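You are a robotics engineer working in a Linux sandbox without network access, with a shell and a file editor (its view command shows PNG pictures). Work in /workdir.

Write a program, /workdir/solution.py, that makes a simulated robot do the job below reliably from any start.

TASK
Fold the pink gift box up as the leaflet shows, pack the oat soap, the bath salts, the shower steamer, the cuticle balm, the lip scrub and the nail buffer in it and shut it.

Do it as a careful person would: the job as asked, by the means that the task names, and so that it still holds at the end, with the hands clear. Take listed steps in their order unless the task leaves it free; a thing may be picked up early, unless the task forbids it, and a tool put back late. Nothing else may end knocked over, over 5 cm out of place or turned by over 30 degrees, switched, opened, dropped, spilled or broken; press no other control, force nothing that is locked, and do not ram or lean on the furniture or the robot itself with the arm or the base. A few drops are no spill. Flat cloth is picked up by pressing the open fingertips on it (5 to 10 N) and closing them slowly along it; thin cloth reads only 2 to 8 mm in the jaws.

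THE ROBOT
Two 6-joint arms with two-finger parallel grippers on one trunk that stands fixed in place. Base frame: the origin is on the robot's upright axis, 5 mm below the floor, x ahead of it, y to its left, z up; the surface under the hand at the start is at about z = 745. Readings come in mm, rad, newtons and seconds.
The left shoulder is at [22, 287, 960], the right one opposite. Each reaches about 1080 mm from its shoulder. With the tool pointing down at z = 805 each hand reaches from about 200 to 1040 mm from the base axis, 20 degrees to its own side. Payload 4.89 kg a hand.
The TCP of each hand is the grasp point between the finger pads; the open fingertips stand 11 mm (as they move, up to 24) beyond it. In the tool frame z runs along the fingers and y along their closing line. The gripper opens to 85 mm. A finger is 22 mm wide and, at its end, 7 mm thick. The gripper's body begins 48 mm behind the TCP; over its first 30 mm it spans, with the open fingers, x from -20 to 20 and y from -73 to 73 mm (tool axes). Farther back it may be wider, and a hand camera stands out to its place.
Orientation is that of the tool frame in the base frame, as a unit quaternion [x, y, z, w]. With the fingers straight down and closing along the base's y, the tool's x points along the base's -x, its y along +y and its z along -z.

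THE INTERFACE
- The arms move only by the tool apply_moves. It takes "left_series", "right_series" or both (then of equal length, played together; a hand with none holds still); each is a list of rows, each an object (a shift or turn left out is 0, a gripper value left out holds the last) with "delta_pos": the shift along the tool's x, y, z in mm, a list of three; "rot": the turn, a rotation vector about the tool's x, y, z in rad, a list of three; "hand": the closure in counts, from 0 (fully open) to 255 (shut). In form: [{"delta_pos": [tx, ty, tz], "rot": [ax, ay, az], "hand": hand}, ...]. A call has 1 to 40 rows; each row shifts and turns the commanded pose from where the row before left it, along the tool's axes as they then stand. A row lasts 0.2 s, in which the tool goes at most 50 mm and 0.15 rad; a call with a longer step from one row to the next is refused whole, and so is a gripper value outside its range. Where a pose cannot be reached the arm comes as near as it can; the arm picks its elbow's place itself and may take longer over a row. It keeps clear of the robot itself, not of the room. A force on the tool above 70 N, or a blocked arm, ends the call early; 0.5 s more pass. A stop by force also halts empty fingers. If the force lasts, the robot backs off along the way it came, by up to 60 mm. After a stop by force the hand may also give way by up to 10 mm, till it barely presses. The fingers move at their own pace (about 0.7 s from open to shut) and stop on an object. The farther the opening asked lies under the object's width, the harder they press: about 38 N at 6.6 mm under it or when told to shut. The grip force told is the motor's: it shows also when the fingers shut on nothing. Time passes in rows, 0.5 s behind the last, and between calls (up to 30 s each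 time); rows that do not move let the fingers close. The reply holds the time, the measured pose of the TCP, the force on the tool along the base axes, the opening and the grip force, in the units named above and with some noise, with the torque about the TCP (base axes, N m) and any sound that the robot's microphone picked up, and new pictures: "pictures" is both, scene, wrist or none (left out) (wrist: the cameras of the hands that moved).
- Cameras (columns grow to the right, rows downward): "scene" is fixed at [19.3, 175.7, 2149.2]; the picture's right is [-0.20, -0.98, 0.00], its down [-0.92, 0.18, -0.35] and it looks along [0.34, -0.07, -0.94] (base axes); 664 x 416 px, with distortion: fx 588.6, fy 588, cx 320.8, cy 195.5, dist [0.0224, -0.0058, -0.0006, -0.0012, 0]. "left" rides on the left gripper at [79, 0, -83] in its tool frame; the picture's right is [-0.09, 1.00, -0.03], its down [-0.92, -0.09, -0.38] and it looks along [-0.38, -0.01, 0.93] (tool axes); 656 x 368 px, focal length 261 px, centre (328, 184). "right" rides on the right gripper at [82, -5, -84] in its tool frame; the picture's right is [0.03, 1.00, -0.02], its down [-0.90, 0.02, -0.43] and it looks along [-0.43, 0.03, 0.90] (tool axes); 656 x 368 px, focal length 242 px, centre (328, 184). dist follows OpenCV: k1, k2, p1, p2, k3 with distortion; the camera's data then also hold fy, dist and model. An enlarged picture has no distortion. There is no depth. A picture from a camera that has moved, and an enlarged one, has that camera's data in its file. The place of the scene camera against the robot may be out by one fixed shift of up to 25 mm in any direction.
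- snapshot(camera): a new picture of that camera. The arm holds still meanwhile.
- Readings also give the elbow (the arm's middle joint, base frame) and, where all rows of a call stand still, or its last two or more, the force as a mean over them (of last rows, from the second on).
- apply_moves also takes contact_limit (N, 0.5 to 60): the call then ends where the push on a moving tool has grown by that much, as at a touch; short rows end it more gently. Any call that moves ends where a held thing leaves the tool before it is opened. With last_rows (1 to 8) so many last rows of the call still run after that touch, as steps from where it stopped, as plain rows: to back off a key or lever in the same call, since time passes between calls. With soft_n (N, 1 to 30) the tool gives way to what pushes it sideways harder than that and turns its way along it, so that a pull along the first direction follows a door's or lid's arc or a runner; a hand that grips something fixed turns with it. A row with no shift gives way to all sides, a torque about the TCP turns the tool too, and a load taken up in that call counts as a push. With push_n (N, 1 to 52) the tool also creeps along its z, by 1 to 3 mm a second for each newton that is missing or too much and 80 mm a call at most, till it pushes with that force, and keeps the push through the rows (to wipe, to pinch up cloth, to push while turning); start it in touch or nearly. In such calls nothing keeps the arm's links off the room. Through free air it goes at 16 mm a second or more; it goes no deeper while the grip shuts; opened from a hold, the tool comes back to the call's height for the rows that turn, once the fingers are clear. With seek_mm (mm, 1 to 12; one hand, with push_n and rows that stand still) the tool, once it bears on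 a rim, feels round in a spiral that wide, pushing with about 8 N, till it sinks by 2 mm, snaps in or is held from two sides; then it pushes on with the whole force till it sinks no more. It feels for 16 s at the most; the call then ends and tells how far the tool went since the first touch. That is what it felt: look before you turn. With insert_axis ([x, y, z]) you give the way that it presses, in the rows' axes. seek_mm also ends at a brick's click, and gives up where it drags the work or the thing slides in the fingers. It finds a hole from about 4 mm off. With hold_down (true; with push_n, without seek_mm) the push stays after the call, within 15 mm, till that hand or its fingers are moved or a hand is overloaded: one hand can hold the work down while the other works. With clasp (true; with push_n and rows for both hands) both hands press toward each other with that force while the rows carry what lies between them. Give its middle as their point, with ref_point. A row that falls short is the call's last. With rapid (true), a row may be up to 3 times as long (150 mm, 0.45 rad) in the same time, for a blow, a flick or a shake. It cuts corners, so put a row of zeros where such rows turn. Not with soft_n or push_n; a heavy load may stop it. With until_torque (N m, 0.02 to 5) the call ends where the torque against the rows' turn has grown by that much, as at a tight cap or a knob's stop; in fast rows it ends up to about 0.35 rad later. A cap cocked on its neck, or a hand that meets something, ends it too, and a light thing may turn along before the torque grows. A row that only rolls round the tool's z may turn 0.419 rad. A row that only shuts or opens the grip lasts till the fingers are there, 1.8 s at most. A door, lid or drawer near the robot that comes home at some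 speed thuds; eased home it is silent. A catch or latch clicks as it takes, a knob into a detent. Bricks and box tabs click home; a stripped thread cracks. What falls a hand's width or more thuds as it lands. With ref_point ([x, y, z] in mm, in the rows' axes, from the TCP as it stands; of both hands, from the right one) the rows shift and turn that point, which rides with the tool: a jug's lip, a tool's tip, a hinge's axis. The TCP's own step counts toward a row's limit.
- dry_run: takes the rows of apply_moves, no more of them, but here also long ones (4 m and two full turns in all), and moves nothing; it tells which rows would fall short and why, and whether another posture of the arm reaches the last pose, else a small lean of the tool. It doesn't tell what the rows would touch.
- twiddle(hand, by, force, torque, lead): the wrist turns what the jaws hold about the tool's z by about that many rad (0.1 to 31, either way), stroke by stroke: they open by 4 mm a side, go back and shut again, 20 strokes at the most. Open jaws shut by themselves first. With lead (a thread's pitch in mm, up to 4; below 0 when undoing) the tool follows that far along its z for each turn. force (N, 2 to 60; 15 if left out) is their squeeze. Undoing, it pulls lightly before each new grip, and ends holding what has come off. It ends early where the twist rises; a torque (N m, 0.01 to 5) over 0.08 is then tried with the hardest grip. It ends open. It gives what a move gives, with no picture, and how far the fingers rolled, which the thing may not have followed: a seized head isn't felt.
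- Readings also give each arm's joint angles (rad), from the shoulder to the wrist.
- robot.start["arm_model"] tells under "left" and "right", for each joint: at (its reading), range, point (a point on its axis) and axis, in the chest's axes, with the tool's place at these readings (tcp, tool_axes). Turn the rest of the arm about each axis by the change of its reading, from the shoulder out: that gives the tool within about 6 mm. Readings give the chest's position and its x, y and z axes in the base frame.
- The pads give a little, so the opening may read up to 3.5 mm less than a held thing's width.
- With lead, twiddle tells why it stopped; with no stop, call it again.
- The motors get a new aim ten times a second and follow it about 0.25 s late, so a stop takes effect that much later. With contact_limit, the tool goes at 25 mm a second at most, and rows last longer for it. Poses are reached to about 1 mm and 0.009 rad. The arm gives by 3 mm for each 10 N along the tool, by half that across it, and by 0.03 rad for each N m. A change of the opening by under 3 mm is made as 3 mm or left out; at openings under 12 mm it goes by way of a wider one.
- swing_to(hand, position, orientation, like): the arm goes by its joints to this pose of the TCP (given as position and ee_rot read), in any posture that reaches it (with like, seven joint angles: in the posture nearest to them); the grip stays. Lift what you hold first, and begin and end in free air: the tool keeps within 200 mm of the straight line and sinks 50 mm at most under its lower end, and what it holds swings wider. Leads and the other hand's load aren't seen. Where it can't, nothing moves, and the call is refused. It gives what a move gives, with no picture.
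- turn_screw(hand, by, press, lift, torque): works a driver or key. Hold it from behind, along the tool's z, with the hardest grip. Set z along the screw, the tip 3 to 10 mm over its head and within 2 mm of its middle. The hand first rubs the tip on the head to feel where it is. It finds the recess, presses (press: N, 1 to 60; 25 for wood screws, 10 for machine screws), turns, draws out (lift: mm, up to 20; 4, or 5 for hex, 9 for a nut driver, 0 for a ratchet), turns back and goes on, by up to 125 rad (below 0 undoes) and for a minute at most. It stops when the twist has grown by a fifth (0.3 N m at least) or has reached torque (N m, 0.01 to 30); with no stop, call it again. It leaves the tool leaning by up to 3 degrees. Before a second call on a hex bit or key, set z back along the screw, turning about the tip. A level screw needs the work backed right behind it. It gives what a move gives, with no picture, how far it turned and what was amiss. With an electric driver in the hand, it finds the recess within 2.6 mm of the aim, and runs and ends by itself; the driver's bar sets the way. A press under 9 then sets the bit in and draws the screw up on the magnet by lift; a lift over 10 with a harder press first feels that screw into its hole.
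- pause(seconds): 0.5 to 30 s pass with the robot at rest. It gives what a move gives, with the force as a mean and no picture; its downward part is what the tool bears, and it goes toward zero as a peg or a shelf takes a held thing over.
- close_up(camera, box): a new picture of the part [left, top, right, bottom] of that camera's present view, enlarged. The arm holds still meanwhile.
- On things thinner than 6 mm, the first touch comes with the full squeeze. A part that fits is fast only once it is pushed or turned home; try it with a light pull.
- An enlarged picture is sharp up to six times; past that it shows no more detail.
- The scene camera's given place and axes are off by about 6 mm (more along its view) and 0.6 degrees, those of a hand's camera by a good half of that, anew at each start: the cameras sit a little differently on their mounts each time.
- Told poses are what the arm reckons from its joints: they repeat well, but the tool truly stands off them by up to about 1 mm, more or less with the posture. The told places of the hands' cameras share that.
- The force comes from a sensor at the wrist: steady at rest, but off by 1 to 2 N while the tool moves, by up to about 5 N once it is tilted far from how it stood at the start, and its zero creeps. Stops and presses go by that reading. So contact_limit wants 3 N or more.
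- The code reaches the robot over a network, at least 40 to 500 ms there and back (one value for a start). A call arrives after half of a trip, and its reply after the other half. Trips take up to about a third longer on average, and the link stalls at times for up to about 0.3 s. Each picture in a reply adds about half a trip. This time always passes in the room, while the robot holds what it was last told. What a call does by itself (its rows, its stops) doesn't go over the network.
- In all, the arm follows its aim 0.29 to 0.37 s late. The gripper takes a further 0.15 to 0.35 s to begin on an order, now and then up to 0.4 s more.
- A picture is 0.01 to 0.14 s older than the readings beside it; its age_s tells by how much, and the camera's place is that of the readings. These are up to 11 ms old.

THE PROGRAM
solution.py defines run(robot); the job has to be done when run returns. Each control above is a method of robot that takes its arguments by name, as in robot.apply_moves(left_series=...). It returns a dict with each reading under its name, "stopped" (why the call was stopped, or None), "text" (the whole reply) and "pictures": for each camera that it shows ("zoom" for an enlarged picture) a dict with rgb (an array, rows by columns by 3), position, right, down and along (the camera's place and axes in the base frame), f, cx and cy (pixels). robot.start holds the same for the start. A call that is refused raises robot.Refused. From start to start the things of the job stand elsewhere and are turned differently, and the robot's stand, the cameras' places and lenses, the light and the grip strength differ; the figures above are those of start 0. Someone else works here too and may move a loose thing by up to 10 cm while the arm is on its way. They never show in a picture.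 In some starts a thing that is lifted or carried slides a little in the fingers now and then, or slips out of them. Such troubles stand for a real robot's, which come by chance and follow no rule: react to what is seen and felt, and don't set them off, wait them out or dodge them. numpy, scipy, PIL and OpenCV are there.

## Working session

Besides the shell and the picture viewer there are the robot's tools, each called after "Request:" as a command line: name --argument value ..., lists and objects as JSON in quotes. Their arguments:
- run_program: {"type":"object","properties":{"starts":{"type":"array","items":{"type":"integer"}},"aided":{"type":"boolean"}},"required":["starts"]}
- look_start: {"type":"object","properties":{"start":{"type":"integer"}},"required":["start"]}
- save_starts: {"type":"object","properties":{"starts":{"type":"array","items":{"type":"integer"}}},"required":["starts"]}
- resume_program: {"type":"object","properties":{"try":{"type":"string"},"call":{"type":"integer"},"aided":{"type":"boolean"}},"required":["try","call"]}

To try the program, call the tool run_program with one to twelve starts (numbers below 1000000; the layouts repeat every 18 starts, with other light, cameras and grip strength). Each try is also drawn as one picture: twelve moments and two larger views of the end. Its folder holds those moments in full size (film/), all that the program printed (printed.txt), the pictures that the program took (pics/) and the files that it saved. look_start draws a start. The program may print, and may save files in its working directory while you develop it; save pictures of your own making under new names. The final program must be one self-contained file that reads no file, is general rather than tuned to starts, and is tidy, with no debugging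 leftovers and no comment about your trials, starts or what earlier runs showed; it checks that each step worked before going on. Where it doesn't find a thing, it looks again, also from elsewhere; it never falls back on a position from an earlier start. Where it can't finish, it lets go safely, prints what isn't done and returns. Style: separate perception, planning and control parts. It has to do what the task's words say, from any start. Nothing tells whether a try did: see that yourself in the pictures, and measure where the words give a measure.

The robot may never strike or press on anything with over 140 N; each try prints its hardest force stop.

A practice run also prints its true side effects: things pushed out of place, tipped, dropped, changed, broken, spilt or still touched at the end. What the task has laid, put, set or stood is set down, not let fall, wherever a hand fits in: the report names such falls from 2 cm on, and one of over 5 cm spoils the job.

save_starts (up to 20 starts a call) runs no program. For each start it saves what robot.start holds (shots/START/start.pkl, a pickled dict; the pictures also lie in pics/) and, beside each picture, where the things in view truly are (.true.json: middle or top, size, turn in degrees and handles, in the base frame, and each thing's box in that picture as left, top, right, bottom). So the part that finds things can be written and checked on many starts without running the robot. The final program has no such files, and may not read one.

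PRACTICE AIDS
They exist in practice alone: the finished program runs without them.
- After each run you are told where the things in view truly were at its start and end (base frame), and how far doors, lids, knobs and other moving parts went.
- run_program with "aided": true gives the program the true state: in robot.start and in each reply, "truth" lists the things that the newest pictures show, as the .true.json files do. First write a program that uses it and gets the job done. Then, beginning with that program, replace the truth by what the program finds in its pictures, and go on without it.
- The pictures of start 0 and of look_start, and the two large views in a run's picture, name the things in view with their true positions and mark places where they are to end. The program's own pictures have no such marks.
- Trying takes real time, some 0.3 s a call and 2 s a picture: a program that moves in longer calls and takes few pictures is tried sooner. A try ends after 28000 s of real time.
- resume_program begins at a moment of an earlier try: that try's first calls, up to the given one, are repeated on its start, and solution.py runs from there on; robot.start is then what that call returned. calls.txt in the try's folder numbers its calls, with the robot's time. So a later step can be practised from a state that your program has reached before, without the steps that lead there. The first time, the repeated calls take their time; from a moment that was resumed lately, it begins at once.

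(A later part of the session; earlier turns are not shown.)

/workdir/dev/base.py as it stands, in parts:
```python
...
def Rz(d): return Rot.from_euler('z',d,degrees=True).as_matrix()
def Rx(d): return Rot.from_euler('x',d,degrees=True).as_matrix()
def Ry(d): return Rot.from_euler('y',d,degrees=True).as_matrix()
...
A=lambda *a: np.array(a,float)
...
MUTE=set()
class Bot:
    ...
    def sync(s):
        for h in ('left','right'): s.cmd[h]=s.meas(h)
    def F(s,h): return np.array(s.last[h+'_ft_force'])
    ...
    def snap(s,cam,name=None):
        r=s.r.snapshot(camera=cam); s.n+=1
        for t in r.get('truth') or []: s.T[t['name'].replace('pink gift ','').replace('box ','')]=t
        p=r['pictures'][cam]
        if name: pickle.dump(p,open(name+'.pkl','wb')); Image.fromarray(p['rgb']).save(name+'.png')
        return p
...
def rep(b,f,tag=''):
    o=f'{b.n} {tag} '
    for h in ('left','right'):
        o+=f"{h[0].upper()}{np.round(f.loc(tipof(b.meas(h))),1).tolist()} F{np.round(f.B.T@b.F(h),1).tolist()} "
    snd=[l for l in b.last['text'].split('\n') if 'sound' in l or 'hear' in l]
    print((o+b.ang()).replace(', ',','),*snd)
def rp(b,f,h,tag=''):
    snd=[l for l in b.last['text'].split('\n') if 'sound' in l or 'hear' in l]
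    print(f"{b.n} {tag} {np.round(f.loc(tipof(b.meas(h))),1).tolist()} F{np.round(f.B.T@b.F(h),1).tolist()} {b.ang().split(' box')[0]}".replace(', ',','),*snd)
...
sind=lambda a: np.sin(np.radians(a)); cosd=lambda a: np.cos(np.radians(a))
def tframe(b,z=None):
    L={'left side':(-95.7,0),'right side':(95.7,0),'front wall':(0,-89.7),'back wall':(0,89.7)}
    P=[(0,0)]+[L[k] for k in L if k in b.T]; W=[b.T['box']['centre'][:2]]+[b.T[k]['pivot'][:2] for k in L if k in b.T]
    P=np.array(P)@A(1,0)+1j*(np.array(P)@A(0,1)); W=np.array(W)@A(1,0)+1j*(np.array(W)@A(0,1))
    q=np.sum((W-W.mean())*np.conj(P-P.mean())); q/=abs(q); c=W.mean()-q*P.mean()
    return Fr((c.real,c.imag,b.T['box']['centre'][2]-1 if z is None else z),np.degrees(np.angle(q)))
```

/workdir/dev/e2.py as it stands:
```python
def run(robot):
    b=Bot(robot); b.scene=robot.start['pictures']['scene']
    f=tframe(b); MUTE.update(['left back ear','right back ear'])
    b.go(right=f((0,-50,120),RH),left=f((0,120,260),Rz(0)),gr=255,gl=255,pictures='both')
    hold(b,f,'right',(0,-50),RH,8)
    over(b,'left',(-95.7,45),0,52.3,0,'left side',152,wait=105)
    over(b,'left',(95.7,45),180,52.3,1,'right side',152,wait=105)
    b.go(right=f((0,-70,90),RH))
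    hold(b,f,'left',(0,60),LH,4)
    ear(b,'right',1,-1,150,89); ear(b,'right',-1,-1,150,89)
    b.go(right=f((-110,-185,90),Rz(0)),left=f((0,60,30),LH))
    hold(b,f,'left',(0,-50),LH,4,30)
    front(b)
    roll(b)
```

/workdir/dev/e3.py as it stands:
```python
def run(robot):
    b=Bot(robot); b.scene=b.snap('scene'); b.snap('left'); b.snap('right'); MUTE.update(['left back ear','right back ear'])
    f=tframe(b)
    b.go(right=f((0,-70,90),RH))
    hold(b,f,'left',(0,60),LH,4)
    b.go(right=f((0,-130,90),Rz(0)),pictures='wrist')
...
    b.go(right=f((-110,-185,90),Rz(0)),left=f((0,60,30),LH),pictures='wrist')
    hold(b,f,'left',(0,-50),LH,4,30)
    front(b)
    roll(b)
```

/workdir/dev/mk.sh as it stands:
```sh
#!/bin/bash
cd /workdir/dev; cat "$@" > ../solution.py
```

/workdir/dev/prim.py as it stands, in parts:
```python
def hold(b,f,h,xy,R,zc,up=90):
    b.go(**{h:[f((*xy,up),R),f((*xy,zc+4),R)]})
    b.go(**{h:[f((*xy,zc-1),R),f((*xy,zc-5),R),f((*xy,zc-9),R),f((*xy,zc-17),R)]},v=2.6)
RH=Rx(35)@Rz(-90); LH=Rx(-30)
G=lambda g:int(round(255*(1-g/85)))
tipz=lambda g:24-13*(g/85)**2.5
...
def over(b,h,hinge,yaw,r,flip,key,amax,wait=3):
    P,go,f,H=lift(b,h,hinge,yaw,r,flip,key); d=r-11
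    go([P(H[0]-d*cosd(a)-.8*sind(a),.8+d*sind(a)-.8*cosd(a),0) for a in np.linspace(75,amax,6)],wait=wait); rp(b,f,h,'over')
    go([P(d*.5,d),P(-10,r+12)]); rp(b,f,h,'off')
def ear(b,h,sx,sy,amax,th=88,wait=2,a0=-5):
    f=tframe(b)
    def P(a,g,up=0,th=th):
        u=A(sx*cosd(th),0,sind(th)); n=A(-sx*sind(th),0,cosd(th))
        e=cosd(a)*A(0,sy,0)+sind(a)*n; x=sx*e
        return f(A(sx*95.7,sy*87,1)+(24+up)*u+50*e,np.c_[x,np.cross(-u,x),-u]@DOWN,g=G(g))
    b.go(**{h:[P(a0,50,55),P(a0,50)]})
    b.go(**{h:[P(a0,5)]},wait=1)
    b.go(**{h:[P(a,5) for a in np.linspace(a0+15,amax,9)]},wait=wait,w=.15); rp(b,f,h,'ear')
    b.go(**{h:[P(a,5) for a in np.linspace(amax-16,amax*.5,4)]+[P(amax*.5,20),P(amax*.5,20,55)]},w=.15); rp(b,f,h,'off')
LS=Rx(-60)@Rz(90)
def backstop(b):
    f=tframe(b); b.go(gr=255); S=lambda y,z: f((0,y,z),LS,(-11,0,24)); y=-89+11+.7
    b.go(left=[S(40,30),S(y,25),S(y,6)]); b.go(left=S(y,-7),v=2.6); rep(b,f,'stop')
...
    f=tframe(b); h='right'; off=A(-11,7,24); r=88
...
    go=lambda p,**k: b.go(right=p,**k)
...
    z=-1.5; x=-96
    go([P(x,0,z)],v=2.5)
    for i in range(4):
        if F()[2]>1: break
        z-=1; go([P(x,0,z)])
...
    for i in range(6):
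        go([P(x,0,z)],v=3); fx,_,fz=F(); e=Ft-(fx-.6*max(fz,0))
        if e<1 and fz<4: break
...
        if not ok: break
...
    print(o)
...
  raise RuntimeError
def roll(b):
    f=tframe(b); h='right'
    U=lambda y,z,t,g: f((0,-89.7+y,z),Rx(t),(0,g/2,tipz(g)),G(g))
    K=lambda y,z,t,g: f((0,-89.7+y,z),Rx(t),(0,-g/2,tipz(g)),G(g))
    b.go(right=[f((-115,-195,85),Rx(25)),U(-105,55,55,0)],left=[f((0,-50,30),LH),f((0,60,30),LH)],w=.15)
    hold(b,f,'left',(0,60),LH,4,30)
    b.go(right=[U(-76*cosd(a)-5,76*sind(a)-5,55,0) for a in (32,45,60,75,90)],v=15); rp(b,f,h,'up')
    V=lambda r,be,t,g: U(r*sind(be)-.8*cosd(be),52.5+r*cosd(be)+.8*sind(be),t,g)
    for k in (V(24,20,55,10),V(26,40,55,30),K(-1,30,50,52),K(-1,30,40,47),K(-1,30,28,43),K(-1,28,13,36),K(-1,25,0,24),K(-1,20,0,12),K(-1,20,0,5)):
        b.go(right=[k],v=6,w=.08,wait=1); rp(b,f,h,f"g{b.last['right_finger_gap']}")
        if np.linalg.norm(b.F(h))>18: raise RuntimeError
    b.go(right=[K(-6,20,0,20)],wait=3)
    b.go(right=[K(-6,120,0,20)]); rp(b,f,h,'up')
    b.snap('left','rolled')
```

```bash
cd /workdir
python3 - <<'E'
s=open('dev/prim.py').read()
i=s.index('def front(b'); j=s.index('def roll(b)')
s=s[:i]+'''def front(b,Ft=8):
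  for k in range(5):
    f=tframe(b); h='right'; off=A(-11,7,24); r=88
    P=lambda x,a,dz=0,dr=0: f((x,-89.7-(r-dr)*cosd(a),(r-dr)*sind(a)+dz),Rz(3.5)@Ry(.5),off)
    go=lambda p,**k: b.go(right=p,**k)
    go([P(-98,0,4)] if k else [P(-98,0,75),P(-98,0,4)],wait=2,gr=255); F0=b.F(h); F=lambda: f.B.T@(b.F(h)-F0)*A(-1,1,1)
    z=-1.5; x=-96
    go([P(x,0,z)],v=2.5)
    for i in range(4):
        if F()[2]>1: break
        z-=1; go([P(x,0,z)])
    z+=(F()[2]-1)/3.3; x=-92+2.5
    for i in range(6):
        go([P(x,0,z)],v=3); fx,_,fz=F(); e=Ft-(fx-.6*max(fz,0))
        if e<1 and fz<4: break
        x+=np.clip(e/2.5,-1,2); z+=(fz-1)/3.3*(0.8 if fz>1 else .3)
    o=f'{b.n} {F()}'; a0=0
    for a1,da in ((4,1.5),(12,1.5),(22,2),(36,2.5),(56,3),(76,4)):
        go([P(x,a,z,min(a/40,.5)) for a in np.linspace(a0,a1,int((a1-a0)/da)+1)[1:]]); a0=a1
        o+=f" {F()}>{b.T['front wall']['now']:.0f}"; ok=F()[0]>2
        if not ok: break
        x+=np.clip((Ft-F()[0])/3,-1,1)
    print(o)
    go([P(x-10,a0,z)],pictures='wrist'); rep(b,f,'off')
    if ok: return
  raise RuntimeError
'''+s[j:]
s=s.replace("+40*e","+50*e").replace("P(a0,4)]","P(a0,5)]").replace("P(a,4) for","P(a,5) for")
open('dev/prim.py','w').write(s)
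s=open('dev/e3.py').read()
s=s.replace("ear(b,'right',1,-1,150,89); ear(b,'right',-1,-1,150,89)","ear(b,'right',1,-1,142,90,40); ear(b,'right',-1,-1,142,90,40)")
open('dev/e3.py','w').write(s)
E
dev/mk.sh base.py prim.py e3.py
```

```text
(no output)
```

Request:
resume_program --try "031_start6" --call 40 --aided true

```text
start 6: the program crashed; ended at 235 s after 54 calls; force stops 1, the hardest at 142 N; side effects: gift box is still touched; gift box inner is still touched; picture: runs/033_start6/film.png
truly, at the start (base frame, mm): pink gift box middle [471.0, 97.0, 738.0], turned 1.0 degrees; oat soap middle [409.0, -171.0, 753.0], turned 84.0 degrees; pink gift box inside top [471.0, 98.0, 739.0], turned 1.0 degrees; bath salts middle [410.0, -234.0, 755.0], turned -143.0 degrees; shower steamer middle [474.0, -192.0, 755.0], turned -153.0 degrees; cuticle balm middle [477.0, -263.0, 752.0], turned 123.0 degrees; lip scrub middle [562.0, -190.0, 755.0], turned -54.0 degrees; nail buffer middle [561.0, -247.0, 754.0], turned 106.0 degrees; coral towel middle [645.0, -448.0, 758.0], its own corners [[607.0, -334.0, 743.0], [566.0, -441.0, 743.0], [543.0, -560.0, 744.0], [638.0, -354.0, 779.0]], 29% lying open; pink gift box right side middle [593.0, 99.0, 738.0], turned to 0.0 degrees (shut 90.0, open 0.0); pink gift box right front ear middle [594.0, -18.0, 738.0], turned to -0.0 degrees (shut 90.0, open 0.0); pink gift box front wall middle [472.0, -19.0, 738.0], turned to -0.0 degrees (shut 90.0, open 0.0); pink gift box wall top middle [473.0, -47.0, 738.0], turned to -0.0 degrees (shut 90.0, open 0.0); pink gift box right back ear middle [591.0, 214.0, 738.0], turned to 0.0 degrees (shut 90.0, open 0.0); gift box leaflet middle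 [800.0, -25.0, 870.0], turned -98.0 degrees; pink gift box inner wall middle [473.0, -75.0, 738.0], turned to -0.0 degrees (shut 90.0, open 0.0)
truly, at the end (base frame, mm): pink gift box middle [475.0, 94.0, 738.0], turned 0.0 degrees; oat soap middle [409.0, -171.0, 753.0], turned 84.0 degrees; pink gift box inside top [475.0, 96.0, 739.0], turned 0.0 degrees; bath salts middle [410.0, -234.0, 755.0], turned -143.0 degrees; shower steamer middle [474.0, -192.0, 755.0], turned -153.0 degrees; cuticle balm middle [477.0, -263.0, 752.0], turned 123.0 degrees; lip scrub middle [562.0, -190.0, 755.0], turned -54.0 degrees; nail buffer middle [561.0, -247.0, 754.0], turned 106.0 degrees; pink gift box wall top middle [475.0, 33.0, 781.0], turned to 107.4 degrees (shut 90.0, open 0.0); pink gift box front wall middle [475.0, 18.0, 760.0], turned to 121.0 degrees (shut 90.0, open 0.0); pink gift box inner wall middle [475.0, 55.0, 763.0], turned to -9.5 degrees (shut 90.0, open 0.0); pink gift box back wall middle [475.0, 210.0, 738.0], turned to 0.0 degrees (shut 90.0, open 0.0); pink gift box right front ear middle [575.0, 36.0, 764.0], turned to 172.0 degrees (shut 90.0, open 0.0); pink gift box left front ear middle [372.0, 36.0, 763.0], turned to 171.2 degrees (shut 90.0, open 0.0); pink gift box right back ear middle [584.0, 209.0, 761.0], turned to -9.5 degrees (shut 90.0, open 0.0); pink gift box left back ear middle [366.0, 209.0, 760.0], turned to -6.9 degrees (shut 90.0, open 0.0)
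truly, parts that move: pink gift box right side turns from 90 (shut) to 0 (open) degrees: 0 at the start, 0 to 88.7 on the way, 70.5 at the end; pink gift box right front ear turns from 90 (shut) to 0 (open) degrees: -0 at the start, -11.1 to 172 on the way, 172 at the end; pink gift box front wall turns from 90 (shut) to 0 (open) degrees: -0 at the start, -0 to 122.1 on the way, 121 at the end; pink gift box wall top turns from 90 (shut) to 0 (open) degrees: -0 at the start, -0.8 to 107.4 on the way, 107.4 at the end; pink gift box right back ear turns from 90 (shut) to 0 (open) degrees: 0 at the start, -11.1 to 0 on the way, -9.5 at the end; pink gift box inner wall turns from 90 (shut) to 0 (open) degrees: -0 at the start, -9.5 to 11 on the way, -9.5 at the end; pink gift box left front ear turns from 90 (shut) to 0 (open) degrees: -6.9 at the start, -6.9 to 171.2 on the way, 171.2 at the end; pink gift box left side turns from 90 (shut) to 0 (open) degrees: 87 at the start, 81.2 to 88.2 on the way, 81.2 at the end
11 ear [61.9,-48.2,8.6] F[-0.4,-0.2,-0.2] rs=88 lfe=-7 rfe=137 ls=87
12 off [46.3,-101.8,64.6] F[-0.1,0.3,-0.1] rs=86 lfe=-7 rfe=75 ls=87
16 ear [-67.0,-46.9,10.4] F[0.5,-0.1,-0.1] rs=86 lfe=142 rfe=75 ls=88
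17 off [-50.3,-101.2,66.0] F[-0.0,0.4,-0.6] rs=86 lfe=74 rfe=75 ls=88
STOP 21 stopped in row 5 (right hand): the force on the tool passed its limit at 142 N (the readin
25 [9.9 0.1 2.2] [ 6.1  0.1 -4.7]>3 [ 8.4 -1.7 -4.4]>9 [ 6.  -0.8 -4.5]>14 [ 8.  -3.2 -3.9]>24 [ 9.1 -3.1 -1.5]>39 [-0.9  0.7 -4.1]>19
32 off L[3.2,-47.6,2.3] F[-2.3,1.2,43.4] R[-108.7,-118.3,84.3] F[0.0,0.0,0.1] fw=19 rs=81 lfe=82 rfe=81 ls=81 box=[474.0,95.0,738.0],0.0,0
36 [11.  -1.1  1.7] [ 7.3  2.2 -1.7]>21 [ 6.6  2.9 -2.6]>27 [ 5.4  2.1 -3. ]>34 [ 6.5  2.4 -4.4]>45 [ 8.3  1.6 -6.1]>59 [ 8.1 -1.  -3.7]>76
43 off L[3.8,-48.0,2.3] F[0.9,-1.0,42.6] R[-106.3,-118.1,85.4] F[-0.4,-0.1,-0.1] fw=34 rs=81 lfe=84 rfe=81 ls=81 box=[475.0,95.0,738.0],0.0,0
47 up [-0.3,-94.5,69.9] F[-0.3,-1.3,-0.2] fw=87 rs=81 wt=3 iw=2 lfe=89 rfe=89 ls=81
48 g10.0 [0.0,-85.2,70.1] F[-0.4,-2.6,0.2] fw=93 rs=81 wt=8 iw=6 lfe=109 rfe=109 ls=81
49 g30.0 [-0.2,-81.5,59.1] F[-0.5,-1.4,2.2] fw=100 rs=76 wt=9 iw=7 lfe=126 rfe=126 ls=81
50 g52.4 [-0.3,-71.6,46.3] F[-0.3,-1.2,2.1] fw=111 rs=73 wt=9 iw=8 lfe=142 rfe=145 ls=81
51 g48.0 [0.2,-70.7,43.0] F[-0.3,-1.0,4.4] fw=116 rs=73 wt=13 iw=10 lfe=150 rfe=157 ls=81
52 g44.0 [0.5,-69.7,39.8] F[0.1,1.9,7.2] fw=121 rs=72 wt=23 iw=11 lfe=158 rfe=165 ls=81
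53 g37.2 [0.5,-70.9,33.1] F[0.4,3.8,7.7] fw=122 rs=72 wt=91 iw=6 lfe=171 rfe=172 ls=81
54 g27.6 [0.6,-69.3,37.1] F[-3.1,18.0,27.9] fw=121 rs=70 wt=107 iw=-10 lfe=171 rfe=172 ls=81
Traceback (most recent call last):
  File "solution.py", line 246, in run
    roll(b)
    ~~~~^^^
  File "solution.py", line 232, in roll
    if np.linalg.norm(b.F(h))>18: raise RuntimeError
                                  ^^^^^^^^^^^^^^^^^^
RuntimeError
```

```bash
cd /workdir
python3 - <<'E'
s=open('dev/prim.py').read()
j=s.index('def roll(b)')
s=s[:j]+'''def roll(b):
    f=tframe(b); h='right'; T=68; LS=Rx(-T)@Rz(90)
    U=lambda y,z,t,g: f((0,-89.7+y,z),Rx(t),(0,g/2,tipz(g)),G(g))
    K=lambda y,z,t,g: f((0,-89.7+y,z),Rx(t),(0,-g/2,tipz(g)),G(g))
    S=lambda y,z: f((0,y+22*cosd(T),z),LS,(-11,0,11),0)
    b.go(right=[f((-115,-195,85),Rx(25)),U(-105,55,55,0),U(-105,55,55,0)],left=[f((0,0,90),Rx(-30)),f((0,0,90),LS),S(-50,10)],w=.15)
    b.go(left=S(-85.5,5),v=15); b.go(left=S(-85.5,-6),v=2.5); rep(b,f,'stop')
    b.go(right=[U(-76*cosd(a)-5,76*sind(a)-5,55,0) for a in (32,45,60,75,90)],v=15); rp(b,f,h,'up')
    V=lambda r,be,t,g: U(r*sind(be)-.8*cosd(be),52.5+r*cosd(be)+.8*sind(be),t,g)
    def run(ks):
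        for k in ks:
            b.go(right=[k],v=6,w=.08,wait=1); rp(b,f,h,f"g{b.last['right_finger_gap']}")
            if np.linalg.norm(b.F(h))>18: raise RuntimeError
    run((V(20,20,55,10),V(22,45,55,30),K(-1,30,50,52),K(-1,30,40,47),K(-1,30,30,44)))
    b.snap('left','top')
    b.go(left=[S(-85,4),S(20,5)],v=15); b.go(left=S(20,-4),v=2.5); rp(b,f,h,'back')
    run((K(-1,29,20,40),K(-1,28,10,34),K(-1,25,0,24),K(-1,20,0,12),K(-1,20,0,5)))
    b.go(right=[K(-6,20,0,20)],wait=3)
    b.go(right=[K(-6,120,0,20)]); rp(b,f,h,'up')
    b.snap('left','rolled')
'''
open('dev/prim.py','w').write(s)
open('dev/e3.py','w').write('''def run(robot):
    b=Bot(robot); b.snap('left'); b.snap('right'); MUTE.update(['left back ear','right back ear'])
    p,R=b.cmd['left']; b.go(left=(p+A(0,0,50),R),pictures='wrist'); b.sync()
    roll(b)
''')
E
dev/mk.sh base.py prim.py e3.py
```

```text
(no output)
```

Request:
resume_program --try "033_start6" --call 83 --aided true

```text
start 6: the program crashed; ended at 237 s after 13 calls; force stops 1, the hardest at 142 N; side effects: gift box is still touched; gift box inner is still touched; gift box right front ear is still touched; picture: runs/034_start6/film.png
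truly, at the start (base frame, mm): pink gift box middle [471.0, 97.0, 738.0], turned 1.0 degrees; oat soap middle [409.0, -171.0, 753.0], turned 84.0 degrees; pink gift box inside top [471.0, 98.0, 739.0], turned 1.0 degrees; bath salts middle [410.0, -234.0, 755.0], turned -143.0 degrees; shower steamer middle [474.0, -192.0, 755.0], turned -153.0 degrees; cuticle balm middle [477.0, -263.0, 752.0], turned 123.0 degrees; lip scrub middle [562.0, -190.0, 755.0], turned -54.0 degrees; nail buffer middle [561.0, -247.0, 754.0], turned 106.0 degrees; coral towel middle [645.0, -448.0, 758.0], its own corners [[607.0, -334.0, 743.0], [566.0, -441.0, 743.0], [543.0, -560.0, 744.0], [638.0, -354.0, 779.0]], 29% lying open; pink gift box right side middle [593.0, 99.0, 738.0], turned to 0.0 degrees (shut 90.0, open 0.0); pink gift box right front ear middle [594.0, -18.0, 738.0], turned to -0.0 degrees (shut 90.0, open 0.0); pink gift box front wall middle [472.0, -19.0, 738.0], turned to -0.0 degrees (shut 90.0, open 0.0); pink gift box wall top middle [473.0, -47.0, 738.0], turned to -0.0 degrees (shut 90.0, open 0.0); pink gift box right back ear middle [591.0, 214.0, 738.0], turned to 0.0 degrees (shut 90.0, open 0.0); gift box leaflet middle [800.0, -25.0, 870.0], turned -98.0 degrees; pink gift box inner wall middle [473.0, -75.0, 738.0], turned to -0.0 degrees (shut 90.0, open 0.0)
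truly, at the end (base frame, mm): pink gift box middle [474.0, 95.0, 738.0], turned 0.0 degrees; oat soap middle [409.0, -171.0, 753.0], turned 84.0 degrees; bath salts middle [410.0, -234.0, 755.0], turned -143.0 degrees; shower steamer middle [474.0, -192.0, 755.0], turned -153.0 degrees; cuticle balm middle [477.0, -263.0, 752.0], turned 123.0 degrees; lip scrub middle [562.0, -190.0, 755.0], turned -54.0 degrees; nail buffer middle [561.0, -247.0, 754.0], turned 106.0 degrees; pink gift box wall top middle [474.0, 6.0, 792.0], turned to 15.8 degrees (shut 90.0, open 0.0); pink gift box front wall middle [474.0, 6.0, 764.0], turned to 89.6 degrees (shut 90.0, open 0.0); pink gift box inner wall middle [474.0, 32.0, 791.0], turned to 82.6 degrees (shut 90.0, open 0.0); pink gift box left front ear middle [404.0, 8.0, 767.0], turned to 90.2 degrees (shut 90.0, open 0.0); pink gift box right side middle [573.0, 96.0, 764.0], turned to 82.4 degrees (shut 90.0, open 0.0); pink gift box left side middle [374.0, 95.0, 764.0], turned to 82.5 degrees (shut 90.0, open 0.0); pink gift box back wall middle [473.0, 211.0, 738.0], turned to 0.0 degrees (shut 90.0, open 0.0); pink gift box right back ear middle [578.0, 210.0, 763.0], turned to -11.1 degrees (shut 90.0, open 0.0); pink gift box left back ear middle [370.0, 210.0, 763.0], turned to -6.9 degrees (shut 90.0, open 0.0)
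truly, parts that move: pink gift box right side turns from 90 (shut) to 0 (open) degrees: 0 at the start, 0 to 88.7 on the way, 82.4 at the end; pink gift box right front ear turns from 90 (shut) to 0 (open) degrees: -0 at the start, -11.1 to 136.9 on the way, 90.2 at the end; pink gift box front wall turns from 90 (shut) to 0 (open) degrees: -0 at the start, -0 to 89.9 on the way, 89.6 at the end; pink gift box wall top turns from 90 (shut) to 0 (open) degrees: -0 at the start, -0.8 to 19.9 on the way, 15.8 at the end; pink gift box right back ear turns from 90 (shut) to 0 (open) degrees: 0 at the start, -11.1 to 0 on the way, -11.1 at the end; pink gift box inner wall turns from 90 (shut) to 0 (open) degrees: -0 at the start, -1 to 82.6 on the way, 82.6 at the end; pink gift box left front ear turns from 90 (shut) to 0 (open) degrees: -6.9 at the start, -6.9 to 142 on the way, 90.2 at the end; pink gift box left side turns from 90 (shut) to 0 (open) degrees: 87 at the start, 81.2 to 88.2 on the way, 82.5 at the end
6 stop L[0.9,-93.7,6.3] F[2.2,-2.8,23.5] R[-0.6,-194.9,55.6] F[-0.7,-0.3,0.2] fw=34 rfe=81 lfe=84 rs=81 ls=81 box=[474.0,95.0,738.0],0.0,0
7 up [0.0,-95.2,71.8] F[-0.4,-1.4,0.5] fw=87 rfe=89 lfe=89 wt=4 rs=81 ls=81 iw=3
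8 g9.6 [0.3,-87.7,68.7] F[-0.4,-3.4,1.7] fw=90 rfe=90 lfe=90 wt=11 rs=81 ls=81 iw=11
9 g30.4 [0.2,-82.8,58.8] F[0.6,-0.5,5.3] fw=89 rfe=90 lfe=90 wt=19 rs=81 ls=81 iw=28
10 g53.6 [-0.0,-72.2,48.9] F[-1.4,-2.8,2.2] fw=89 rfe=90 lfe=90 wt=20 rs=81 ls=81 iw=47
CLEAR 11 14
11 g46.8 [0.1,-71.6,45.3] F[-0.0,-2.8,3.1] fw=89 rfe=90 lfe=90 wt=18 rs=82 ls=82 iw=68
CLEAR 12 9
12 g45.2 [0.4,-71.1,42.0] F[-0.6,-1.7,4.9] fw=90 rfe=90 lfe=90 wt=16 rs=82 ls=82 iw=82
CLEAR 14 1
Traceback (most recent call last):
  File "solution.py", line 245, in run
    roll(b)
    ~~~~^^^
  File "solution.py", line 237, in roll
    b.go(left=[S(-85,4),S(20,5)],v=15); b.go(left=S(20,-4),v=2.5); rp(b,f,h,'back')
    ~~~~^^^^^^^^^^^^^^^^^^^^^^^^^^^^^^
  File "solution.py", line 46, in go
    if cl<2: raise RuntimeError('hands meet')
             ^^^^^^^^^^^^^^^^^^^^^^^^^^^^^^^^
RuntimeError: hands meet
```

```bash
cd /workdir
sed -i "s/b.go(left=\[S(-85,4),S(20,5)\],v=15)/b.go(left=[S(-84,0),S(-75,3),S(20,5)],v=15)/" dev/prim.py
sed -i "s/if cl<2: raise/if cl<.5: raise/" dev/base.py
dev/mk.sh base.py prim.py e3.py
```

```text
(no output)
```

Request:
resume_program --try "033_start6" --call 83 --aided true

```text
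start 6: the program ran to its end; ended at 251 s after 23 calls; force stops 0; side effects: gift box is still touched; gift box back is still touched; picture: runs/035_start6/film.png
truly, at the start (base frame, mm): pink gift box middle [471.0, 97.0, 738.0], turned 1.0 degrees; oat soap middle [409.0, -171.0, 753.0], turned 84.0 degrees; pink gift box inside top [471.0, 98.0, 739.0], turned 1.0 degrees; bath salts middle [410.0, -234.0, 755.0], turned -143.0 degrees; shower steamer middle [474.0, -192.0, 755.0], turned -153.0 degrees; cuticle balm middle [477.0, -263.0, 752.0], turned 123.0 degrees; lip scrub middle [562.0, -190.0, 755.0], turned -54.0 degrees; nail buffer middle [561.0, -247.0, 754.0], turned 106.0 degrees; coral towel middle [645.0, -448.0, 758.0], its own corners [[607.0, -334.0, 743.0], [566.0, -441.0, 743.0], [543.0, -560.0, 744.0], [638.0, -354.0, 779.0]], 29% lying open; pink gift box right side middle [593.0, 99.0, 738.0], turned to 0.0 degrees (shut 90.0, open 0.0); pink gift box right front ear middle [594.0, -18.0, 738.0], turned to -0.0 degrees (shut 90.0, open 0.0); pink gift box front wall middle [472.0, -19.0, 738.0], turned to -0.0 degrees (shut 90.0, open 0.0); pink gift box wall top middle [473.0, -47.0, 738.0], turned to -0.0 degrees (shut 90.0, open 0.0); pink gift box right back ear middle [591.0, 214.0, 738.0], turned to 0.0 degrees (shut 90.0, open 0.0); gift box leaflet middle [800.0, -25.0, 870.0], turned -98.0 degrees; pink gift box inner wall middle [473.0, -75.0, 738.0], turned to -0.0 degrees (shut 90.0, open 0.0)
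truly, at the end (base frame, mm): pink gift box middle [474.0, 101.0, 738.0], turned 0.0 degrees; oat soap middle [409.0, -171.0, 753.0], turned 84.0 degrees; pink gift box inside top [474.0, 103.0, 739.0], turned 0.0 degrees; bath salts middle [410.0, -234.0, 755.0], turned -143.0 degrees; shower steamer middle [474.0, -192.0, 755.0], turned -153.0 degrees; cuticle balm middle [477.0, -263.0, 752.0], turned 123.0 degrees; lip scrub middle [562.0, -190.0, 755.0], turned -54.0 degrees; nail buffer middle [561.0, -247.0, 754.0], turned 106.0 degrees; pink gift box inner wall middle [474.0, 1.0, 796.0], turned to 70.3 degrees (shut 90.0, open 0.0); pink gift box back wall middle [474.0, 217.0, 738.0], turned to -0.0 degrees (shut 90.0, open 0.0); pink gift box right side middle [571.0, 102.0, 764.0], turned to 88.3 degrees (shut 90.0, open 0.0); pink gift box left side middle [377.0, 101.0, 764.0], turned to 87.2 degrees (shut 90.0, open 0.0); pink gift box wall top middle [474.0, -21.0, 781.0], turned to 28.2 degrees (shut 90.0, open 0.0); pink gift box front wall middle [474.0, -5.0, 758.0], turned to 51.4 degrees (shut 90.0, open 0.0); pink gift box right back ear middle [576.0, 216.0, 763.0], turned to -11.1 degrees (shut 90.0, open 0.0); pink gift box left back ear middle [373.0, 216.0, 763.0], turned to -6.9 degrees (shut 90.0, open 0.0)
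truly, parts that move: pink gift box right side turns from 90 (shut) to 0 (open) degrees: 0 at the start, 0 to 88.3 on the way, 88.3 at the end; pink gift box right front ear turns from 90 (shut) to 0 (open) degrees: -0 at the start, -0 to 90.5 on the way, 86.6 at the end; pink gift box front wall turns from 90 (shut) to 0 (open) degrees: -0 at the start, -0 to 90.2 on the way, 51.4 at the end; pink gift box wall top turns from 90 (shut) to 0 (open) degrees: -0 at the start, -0 to 59.6 on the way, 28.2 at the end; pink gift box right back ear turns from 90 (shut) to 0 (open) degrees: 0 at the start, -11.1 to 0 on the way, -11.1 at the end; pink gift box inner wall turns from 90 (shut) to 0 (open) degrees: -0 at the start, -0 to 120.1 on the way, 70.3 at the end; pink gift box left front ear turns from 90 (shut) to 0 (open) degrees: 84.1 at the start, 84 to 90.5 on the way, 85.7 at the end; pink gift box left side turns from 90 (shut) to 0 (open) degrees: 81.2 at the start, 81.2 to 88.3 on the way, 87.2 at the end
6 stop L[0.6,-93.5,6.2] F[-1.1,-0.6,23.3] R[-0.5,-195.1,55.8] F[-0.7,-0.3,0.2] fw=34 rfe=81 lfe=84 rs=81 ls=81 box=[474.0,95.0,738.0],0.0,0
7 up [-0.7,-94.8,72.3] F[-0.2,-1.8,0.0] fw=87 rfe=89 lfe=89 wt=3 rs=81 ls=81 iw=3
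8 g10.0 [0.0,-87.4,69.6] F[-0.1,-3.6,2.8] fw=90 rfe=90 lfe=90 wt=10 rs=81 ls=81 iw=10
9 g30.4 [-0.3,-83.0,59.3] F[1.0,-1.9,5.4] fw=90 rfe=90 lfe=90 wt=15 rs=81 ls=81 iw=29
10 g53.6 [-0.6,-71.9,49.2] F[-1.6,-3.2,2.6] fw=90 rfe=90 lfe=90 wt=16 rs=81 ls=81 iw=51
CLEAR 11 14
11 g46.4 [-0.2,-71.2,45.4] F[0.4,-3.1,2.5] fw=90 rfe=90 lfe=90 wt=14 rs=82 ls=82 iw=71
CLEAR 12 9
12 g44.4 [-0.5,-70.3,41.9] F[-1.7,-2.5,5.2] fw=90 rfe=90 lfe=90 wt=12 rs=82 ls=82 iw=85
CLEAR 14 5
15 back [-0.3,-70.2,40.7] F[0.3,0.5,1.9] fw=88 rfe=90 lfe=89 wt=12 rs=83 ls=83 iw=88
16 g40.8 [-0.3,-71.5,35.6] F[-1.7,0.2,2.3] fw=90 rfe=90 lfe=90 wt=12 rs=84 ls=84 iw=105
17 g34.4 [-0.1,-73.0,34.6] F[-2.7,0.9,8.5] fw=90 rfe=90 lfe=90 wt=18 rs=85 ls=85 iw=111
18 g25.6 [-0.1,-75.1,31.3] F[-3.2,6.7,10.4] fw=90 rfe=90 lfe=90 wt=31 rs=86 ls=86 iw=116
19 g13.6 [-0.0,-80.9,25.1] F[-0.6,8.1,8.3] fw=90 rfe=90 lfe=90 wt=55 rs=88 ls=88 iw=120
20 g7.6 [-0.3,-82.6,22.6] F[-0.3,17.4,2.2] fw=90 rfe=90 lfe=90 wt=60 rs=88 ls=88 iw=120
22 up [-0.4,-86.2,120.7] F[0.0,0.3,-0.2] fw=51 rfe=90 lfe=86 wt=28 rs=88 ls=87 iw=70
```

```bash
cd /workdir && python3 - <<'E'
s=open('dev/prim.py').read()
s=s.replace("K(-1,30,40,47),K(-1,30,30,44)))","K(-1,30,40,47)))").replace("[S(-84,0),S(-75,3),S(20,5)]","[S(-85,4),S(20,5)]").replace("run((K(-1,29,20,40),","run((K(-1,30,30,44),K(-1,29,20,40),").replace("    b.snap('left','top')\n","")
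s=s.replace("np.linalg.norm(b.F(h))>18","np.linalg.norm(b.F(h))>25")
open('dev/prim.py','w').write(s)
s=open('dev/base.py').read()
s=s.replace("'sound' in l or 'hear' in l","'sound' in l or 'hear' in l or 'click' in l")
open('dev/base.py','w').write(s)
open('dev/e2.py','w').write('''def run(robot):
    b=Bot(robot); b.scene=robot.start['pictures']['scene']
    f=tframe(b); MUTE.update(['left back ear','right back ear'])
    b.go(right=f((0,-50,120),RH),left=f((0,120,260),Rz(0)),gr=255,gl=255,pictures='both')
    hold(b,f,'right',(0,-50),RH,8)
    over(b,'left',(-95.7,45),0,52.3,0,'left side',157,wait=90)
    b.go(left=f((0,90,90),Rz(0)),pictures='wrist')
    over(b,'left',(95.7,45),180,52.3,1,'right side',157,wait=90)
    b.go(right=f((0,-70,90),RH))
    hold(b,f,'left',(0,60),LH,4)
    b.go(right=f((0,-130,90),Rz(0)),pictures='wrist')
    ear(b,'right',1,-1,157,90,80); ear(b,'right',-1,-1,157,90,80)
    b.go(right=f((-110,-185,90),Rz(0)),left=f((0,60,30),LH),pictures='wrist')
    hold(b,f,'left',(0,-50),LH,6,30)
    front(b)
    roll(b)
''')
E
dev/mk.sh base.py prim.py e2.py
```

```text
(no output)
```

Request:
run_program --starts '[4,9]' --aided true

```text
start 4: the program crashed; ended at 229 s after 87 calls; force stops 0; side effects: gift box inner is still touched; gift box right front ear is still touched; gift box left front ear is still touched; gift box left back ear is still touched; picture: runs/036_start4/film.png
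truly, at the start (base frame, mm): pink gift box middle [460.0, 164.0, 739.0], turned 20.0 degrees; oat soap middle [542.0, -216.0, 755.0], turned -49.0 degrees; pink gift box inside top [460.0, 165.0, 740.0], turned 20.0 degrees; bath salts middle [522.0, -155.0, 757.0], turned -39.0 degrees; shower steamer middle [463.0, -196.0, 756.0], turned 122.0 degrees; cuticle balm middle [366.0, -223.0, 753.0], turned -153.0 degrees; lip scrub middle [439.0, -144.0, 754.0], turned -137.0 degrees; nail buffer middle [366.0, -156.0, 755.0], turned 58.0 degrees; gift box leaflet middle [741.0, 109.0, 871.0], turned -84.0 degrees; pink gift box right front ear middle [614.0, 95.0, 739.0], turned to -0.0 degrees (shut 90.0, open 0.0); coral towel middle [645.0, -418.0, 760.0], its own corners [[604.0, -305.0, 744.0], [566.0, -413.0, 744.0], [547.0, -532.0, 745.0], [636.0, -324.0, 781.0]], 29% lying open; pink gift box front wall middle [499.0, 55.0, 739.0], turned to -0.0 degrees (shut 90.0, open 0.0); pink gift box wall top middle [509.0, 28.0, 739.0], turned to -0.0 degrees (shut 90.0, open 0.0); pink gift box inner wall middle [518.0, 2.0, 739.0], turned to -0.0 degrees (shut 90.0, open 0.0); pink gift box right side middle [575.0, 205.0, 739.0], turned to 0.0 degrees (shut 90.0, open 0.0); pink gift box left front ear middle [385.0, 13.0, 739.0], turned to -0.0 degrees (shut 90.0, open 0.0)
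truly, at the end (base frame, mm): pink gift box middle [431.0, 229.0, 742.0], turned 22.0 degrees; pink gift box inside top [430.0, 230.0, 743.0], turned 22.0 degrees; bath salts middle [522.0, -155.0, 757.0], turned -39.0 degrees; shower steamer middle [463.0, -196.0, 756.0], turned 122.0 degrees; cuticle balm middle [366.0, -223.0, 753.0], turned -153.0 degrees; lip scrub middle [439.0, -144.0, 754.0], turned -137.0 degrees; nail buffer middle [366.0, -156.0, 755.0], turned 58.0 degrees; pink gift box wall top middle [483.0, 98.0, 759.0], turned to 14.6 degrees (shut 90.0, open 0.0); pink gift box inner wall middle [490.0, 79.0, 778.0], turned to 9.0 degrees (shut 90.0, open 0.0); pink gift box front wall middle [473.0, 123.0, 748.0], turned to 22.4 degrees (shut 90.0, open 0.0); pink gift box right front ear middle [549.0, 160.0, 770.0], turned to 49.0 degrees (shut 90.0, open 0.0); pink gift box left front ear middle [394.0, 106.0, 772.0], turned to 66.0 degrees (shut 90.0, open 0.0); pink gift box right side middle [529.0, 267.0, 766.0], turned to 69.5 degrees (shut 90.0, open 0.0); pink gift box left side middle [334.0, 189.0, 766.0], turned to 70.4 degrees (shut 90.0, open 0.0); gift box leaflet middle [741.0, 109.0, 871.0], turned -84.0 degrees; pink gift box back wall middle [388.0, 336.0, 744.0], turned to -1.9 degrees (shut 90.0, open 0.0)
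truly, parts that move: pink gift box right front ear turns from 90 (shut) to 0 (open) degrees: -0 at the start, -50.2 to 152.6 on the way, 49 at the end; pink gift box front wall turns from 90 (shut) to 0 (open) degrees: -0 at the start, -0 to 67.2 on the way, 22.4 at the end; pink gift box wall top turns from 90 (shut) to 0 (open) degrees: -0 at the start, -0.2 to 25.7 on the way, 14.6 at the end; pink gift box inner wall turns from 90 (shut) to 0 (open) degrees: -0 at the start, -0.7 to 17.9 on the way, 9 at the end; pink gift box right side turns from 90 (shut) to 0 (open) degrees: 0 at the start, 0 to 154.9 on the way, 69.5 at the end; pink gift box left front ear turns from 90 (shut) to 0 (open) degrees: -0 at the start, -49.9 to 154.7 on the way, 66 at the end; pink gift box left side turns from 90 (shut) to 0 (open) degrees: 0 at the start, 0 to 154.8 on the way, 70.4 at the end; pink gift box back wall turns from 90 (shut) to 0 (open) degrees: -0 at the start, -1.9 to -0 on the way, -1.9 at the end
 ls=155
26 off [-115.4,44.7,64.2] F[0.2,0.3,0.1] lfe=-26 ls=93
34 right side OK  p1:10,2@-0.1>0 10,-1@2.8>3 9,-1@11.1>12 9,1@22.6>26 [ 0.1 -0.1]
 5,2@31.3>55
39 over [69.8,44.6,18.6] F[4.2,1.2,3.8] rfe=-50 rs=155 lfe=-26 ls=93
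40 off [116.6,44.4,64.5] F[-0.3,-0.1,-0.2] rfe=-26 rs=93 lfe=-26 ls=93
49 ear [75.6,-40.8,26.8] F[-0.2,-0.3,0.2] rfe=152 rs=86 lfe=-26 ls=92
50 off [45.8,-96.5,81.5] F[0.5,-0.2,-0.2] rfe=82 rs=86 lfe=-26 ls=92
55 ear [-76.7,-40.6,26.4] F[0.3,-0.2,0.4] rfe=82 rs=86 lfe=155 ls=87
56 off [-47.3,-96.2,81.5] F[0.2,-0.1,0.0] rfe=82 rs=86 lfe=81 ls=87
64 [ 8.5 -1.4  1.3] [ 8.1 -2.3 -0.9]>4 [ 8.8 -1.5 -0.9]>10 [-0.1 -0.3  0. ]>0
68 off L[-1.6,-48.7,2.1] F[-3.4,1.6,35.0] R[-108.7,-178.2,33.5] F[0.2,-0.7,0.6] rfe=82 rs=86 lfe=81 ls=87 box=[465.0,163.0,739.0],18.0,0
74 [ 8.5 -0.8  1.5] [ 7.3 -0.2 -0.8]>4 [ 7.3 -0.5 -1.6]>11 [ 9.2 -1.5 -1.3]>18 [ 7.9 -2.8 -0.4]>31 [ 9.3 -3.1  1. ]>48 [ 7.3 -2.3  3.7]>67
81 off L[-1.0,-48.8,2.0] F[-1.3,0.9,34.6] R[-108.5,-117.7,85.7] F[-0.0,0.2,-0.3] rfe=87 fw=29 rs=86 lfe=87 ls=86 box=[465.0,163.0,739.0],18.0,0
STOP 83 stopped in row 3 (left hand): the arm was blocked (forearm on something outside); the comm
STOP 84 stopped in row 7 (left hand): the arm was blocked (forearm on something outside); the comm
84 stop L[0.1,-83.8,29.5] F[0.1,-0.3,-0.8] R[0.3,-194.1,55.8] F[-1.5,-1.8,2.1] rfe=87 fw=28 rs=86 lfe=87 ls=86 box=[467.0,159.0,739.0],17.0,0
85 up [0.7,-95.4,72.5] F[0.4,-4.3,4.8] rfe=50 fw=27 wt=26 iw=17 rs=68 lfe=58 ls=71
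86 g9.9 [-0.2,-87.2,67.2] F[-2.0,-4.2,2.8] rfe=50 fw=21 wt=26 iw=18 rs=69 lfe=66 ls=70
CLEAR 87 5
87 g30.3 [0.5,-82.5,55.6] F[-0.8,-2.6,1.8] rfe=49 fw=22 wt=15 iw=9 rs=70 lfe=66 ls=70
CLEAR 88 0
Traceback (most recent call last):
  File "solution.py", line 256, in run
    roll(b)
    ~~~~^^^
  File "solution.py", line 235, in roll
    run((V(20,20,55,10),V(22,45,55,30),K(-1,30,50,52),K(-1,30,40,47)))
    ~~~^^^^^^^^^^^^^^^^^^^^^^^^^^^^^^^^^^^^^^^^^^^^^^^^^^^^^^^^^^^^^^^
  File "solution.py", line 233, in run
    b.go(right=[k],v=6,w=.08,wait=1); rp(b,f,h,f"g{b.last['right_finger_gap']}")
    ~~~~^^^^^^^^^^^^^^^^^^^^^^^^^^^^
  File "solution.py", line 46, in go
    if cl<.5: raise RuntimeError('hands meet')
              ^^^^^^^^^^^^^^^^^^^^^^^^^^^^^^^^
RuntimeError: hands meet

start 9: the program ran to its end; ended at 252 s after 98 calls; force stops 0; side effects: gift box is still touched; gift box back is still touched; picture: runs/036_start9/film.png
truly, at the start (base frame, mm): pink gift box middle [640.0, 192.0, 736.0], turned 6.0 degrees; oat soap middle [556.0, -88.0, 752.0], turned 32.0 degrees; pink gift box inside top [639.0, 193.0, 737.0], turned 6.0 degrees; bath salts middle [559.0, -170.0, 754.0], turned 64.0 degrees; shower steamer middle [621.0, -116.0, 753.0], turned -39.0 degrees; cuticle balm middle [635.0, -201.0, 751.0], turned 93.0 degrees; lip scrub middle [730.0, -97.0, 753.0], turned -72.0 degrees; nail buffer middle [740.0, -189.0, 752.0], turned 29.0 degrees; gift board middle [639.0, -139.0, 738.0], turned -98.0 degrees; pink gift box left side middle [518.0, 179.0, 736.0], turned to 0.0 degrees (shut 90.0, open 0.0); pink gift box left back ear middle [507.0, 294.0, 736.0], turned to 0.0 degrees (shut 90.0, open 0.0); pink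 gift box back wall middle [628.0, 307.0, 736.0], turned to -0.0 degrees (shut 90.0, open 0.0); pink gift box left front ear middle [530.0, 64.0, 736.0], turned to -0.0 degrees (shut 90.0, open 0.0); pink gift box front wall middle [651.0, 77.0, 736.0], turned to -0.0 degrees (shut 90.0, open 0.0); pink gift box left lid wing middle [503.0, 411.0, 736.0], turned to 0.0 degrees (shut 90.0, open 0.0); pink gift box wall top middle [654.0, 48.0, 736.0], turned to -0.0 degrees (shut 90.0, open 0.0)
truly, at the end (base frame, mm): pink gift box middle [644.0, 229.0, 736.0], turned 5.0 degrees; oat soap middle [556.0, -88.0, 752.0], turned 32.0 degrees; pink gift box inside top [644.0, 230.0, 737.0], turned 5.0 degrees; bath salts middle [559.0, -170.0, 754.0], turned 64.0 degrees; shower steamer middle [621.0, -116.0, 753.0], turned -39.0 degrees; cuticle balm middle [635.0, -201.0, 751.0], turned 93.0 degrees; lip scrub middle [730.0, -97.0, 753.0], turned -72.0 degrees; nail buffer middle [740.0, -189.0, 752.0], turned 29.0 degrees; pink gift box right side middle [741.0, 237.0, 762.0], turned to 85.9 degrees (shut 90.0, open 0.0); pink gift box left side middle [546.0, 220.0, 762.0], turned to 86.1 degrees (shut 90.0, open 0.0); pink gift box inner wall middle [656.0, 87.0, 779.0], turned to 68.4 degrees (shut 90.0, open 0.0); pink gift box right front ear middle [720.0, 145.0, 764.0], turned to 86.0 degrees (shut 90.0, open 0.0); pink gift box left front ear middle [583.0, 134.0, 764.0], turned to 86.1 degrees (shut 90.0, open 0.0); pink gift box front wall middle [653.0, 114.0, 744.0], turned to 16.6 degrees (shut 90.0, open 0.0); pink gift box back wall middle [634.0, 344.0, 736.0], turned to 0.0 degrees (shut 90.0, open 0.0); pink gift box wall top middle [656.0, 87.0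, 752.0], turned to 9.6 degrees (shut 90.0, open 0.0)
truly, parts that move: pink gift box left side turns from 90 (shut) to 0 (open) degrees: 0 at the start, 0 to 155 on the way, 86.1 at the end; pink gift box left back ear turns from 90 (shut) to 0 (open) degrees: 0 at the start, -50.5 to 0 on the way, -26.8 at the end; pink gift box back wall turns from 90 (shut) to 0 (open) degrees: -0 at the start, -0 to -0 on the way, 0 at the end; pink gift box left front ear turns from 90 (shut) to 0 (open) degrees: -0 at the start, -50.6 to 154.4 on the way, 86.1 at the end; pink gift box front wall turns from 90 (shut) to 0 (open) degrees: -0 at the start, -0.1 to 62.3 on the way, 16.6 at the end; pink gift box left lid wing turns from 90 (shut) to 0 (open) degrees: 0 at the start, 0 to 0 on the way, 0 at the end; pink gift box wall top turns from 90 (shut) to 0 (open) degrees: -0 at the start, -0.2 to 23.3 on the way, 9.6 at the end; pink gift box inner wall turns from 90 (shut) to 0 (open) degrees: -0 at the start, -0.6 to 119.9 on the way, 68.4 at the end
.1>0 6,-2@2.7>3 8,-0@10.4>11 -1,-1@23.1>0 [ 1.5 -0.1]
19 left side OK  p1:12,4@0.2>0 11,-0@2.1>2 9,-0@10.6>12 9,1@22.4>26 [3.9 0.2]
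 6,5@31.3>54
24 over [-64.7,45.2,18.9] F[-4.4,0.2,3.6] ls=155 lfe=-51
25 off [-116.5,45.1,64.5] F[0.3,0.4,-0.6] ls=93 lfe=-27
33 right side OK  p1:12,0@0.7>1 10,0@3.1>4 8,-0@11.6>13 10,2@23.4>27 [1.3 0.7]
 9,8@34.2>51
38 over [68.6,45.1,19.4] F[3.0,1.4,4.8] ls=93 lfe=-27 rfe=-48 rs=154
39 off [117.5,44.9,64.3] F[-0.3,-0.4,0.4] ls=93 lfe=-27 rfe=-25 rs=92
48 ear [76.4,-41.2,26.2] F[0.2,-0.0,1.0] ls=93 lfe=-27 rfe=152 rs=85
49 off [46.6,-97.2,81.6] F[0.2,1.0,0.5] ls=93 lfe=-27 rfe=82 rs=84
54 ear [-76.0,-40.4,26.0] F[-0.3,0.9,1.7] ls=87 lfe=154 rfe=82 rs=84
55 off [-46.6,-96.9,80.7] F[-0.2,0.7,0.7] ls=86 lfe=81 rfe=82 rs=84
64 [ 8.3 -1.4  1.7] [ 6.9 -1.8 -0.5]>4 [ 5.4 -1.8 -1. ]>9 [ 0.1 -0.4  0.2]>0
68 off L[-1.4,-48.6,2.6] F[-5.4,2.6,30.7] R[-107.1,-178.5,33.6] F[0.6,1.4,0.6] ls=86 lfe=81 rfe=82 rs=84 box=[646.0,191.0,736.0],4.0,0
72 [9.3 0.8 1.7] [ 8.4 -1.7 -1.3]>3 [ 7.7 -1.  -1. ]>10 [ 6.4 -1.2 -0.8]>16 [ 9.6 -4.4  0.7]>27 [ 7.1 -4.3  2.4]>44 [ 9.6 -3.3  4.5]>62
79 off L[-2.3,-48.5,2.5] F[-3.4,2.4,29.8] R[-109.1,-118.7,85.6] F[0.2,1.1,1.4] ls=86 lfe=86 fw=26 rfe=86 rs=84 box=[646.0,192.0,736.0],5.0,0
82 stop L[1.1,-93.7,7.0] F[-0.9,-1.1,22.1] R[-0.1,-194.4,56.4] F[2.0,0.6,1.6] ls=86 lfe=86 fw=26 rfe=86 rs=84 box=[646.0,194.0,736.0],5.0,0
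83 up [-0.4,-94.3,72.9] F[0.6,-1.2,2.0] ls=86 lfe=86 fw=62 wt=17 iw=48 rfe=86 rs=84
84 g9.9 [-0.1,-86.9,69.4] F[-0.3,-1.5,4.9] ls=86 lfe=86 fw=60 wt=23 iw=66 rfe=86 rs=84
85 g32.3 [-0.0,-83.3,59.4] F[-1.1,-1.9,5.5] ls=86 lfe=88 fw=58 wt=22 iw=85 rfe=86 rs=86
86 g56.8 [0.4,-71.3,50.9] F[0.9,-2.2,4.5] ls=86 lfe=86 fw=59 wt=20 iw=78 rfe=86 rs=86
CLEAR 87 14
87 g51.7 [0.5,-70.6,45.7] F[0.3,-2.3,5.9] ls=86 lfe=86 fw=60 wt=20 iw=82 rfe=86 rs=86
CLEAR 88 6
89 back [0.3,-70.8,45.2] F[1.1,-0.5,4.0] ls=86 lfe=86 wt=18 iw=106 rfe=86 rs=86
90 g44.0 [-0.5,-70.3,40.7] F[-0.1,-0.7,2.3] ls=86 lfe=86 wt=17 iw=106 rfe=86 rs=86
91 g40.5 [0.1,-70.7,35.6] F[-0.3,-0.2,2.6] ls=86 lfe=86 wt=17 iw=108 rfe=86 rs=86
92 g34.3 [-0.1,-73.2,31.8] F[1.8,-0.3,2.8] ls=86 lfe=86 wt=17 iw=108 rfe=86 rs=86
93 g24.4 [0.1,-78.0,26.9] F[1.1,0.1,3.2] ls=86 lfe=86 wt=17 iw=112 rfe=86 rs=86
94 g14.3 [-0.2,-81.9,25.0] F[-1.6,4.7,8.8] ls=86 lfe=86 wt=13 iw=120 rfe=86 rs=86
95 g11.2 [-0.1,-86.0,27.9] F[-2.1,4.4,13.7] ls=86 lfe=86 wt=5 iw=119 rfe=86 rs=86
97 up [-0.3,-85.3,121.1] F[0.5,0.6,0.5] ls=86 lfe=86 fw=17 wt=10 iw=68 rfe=86 rs=86
```

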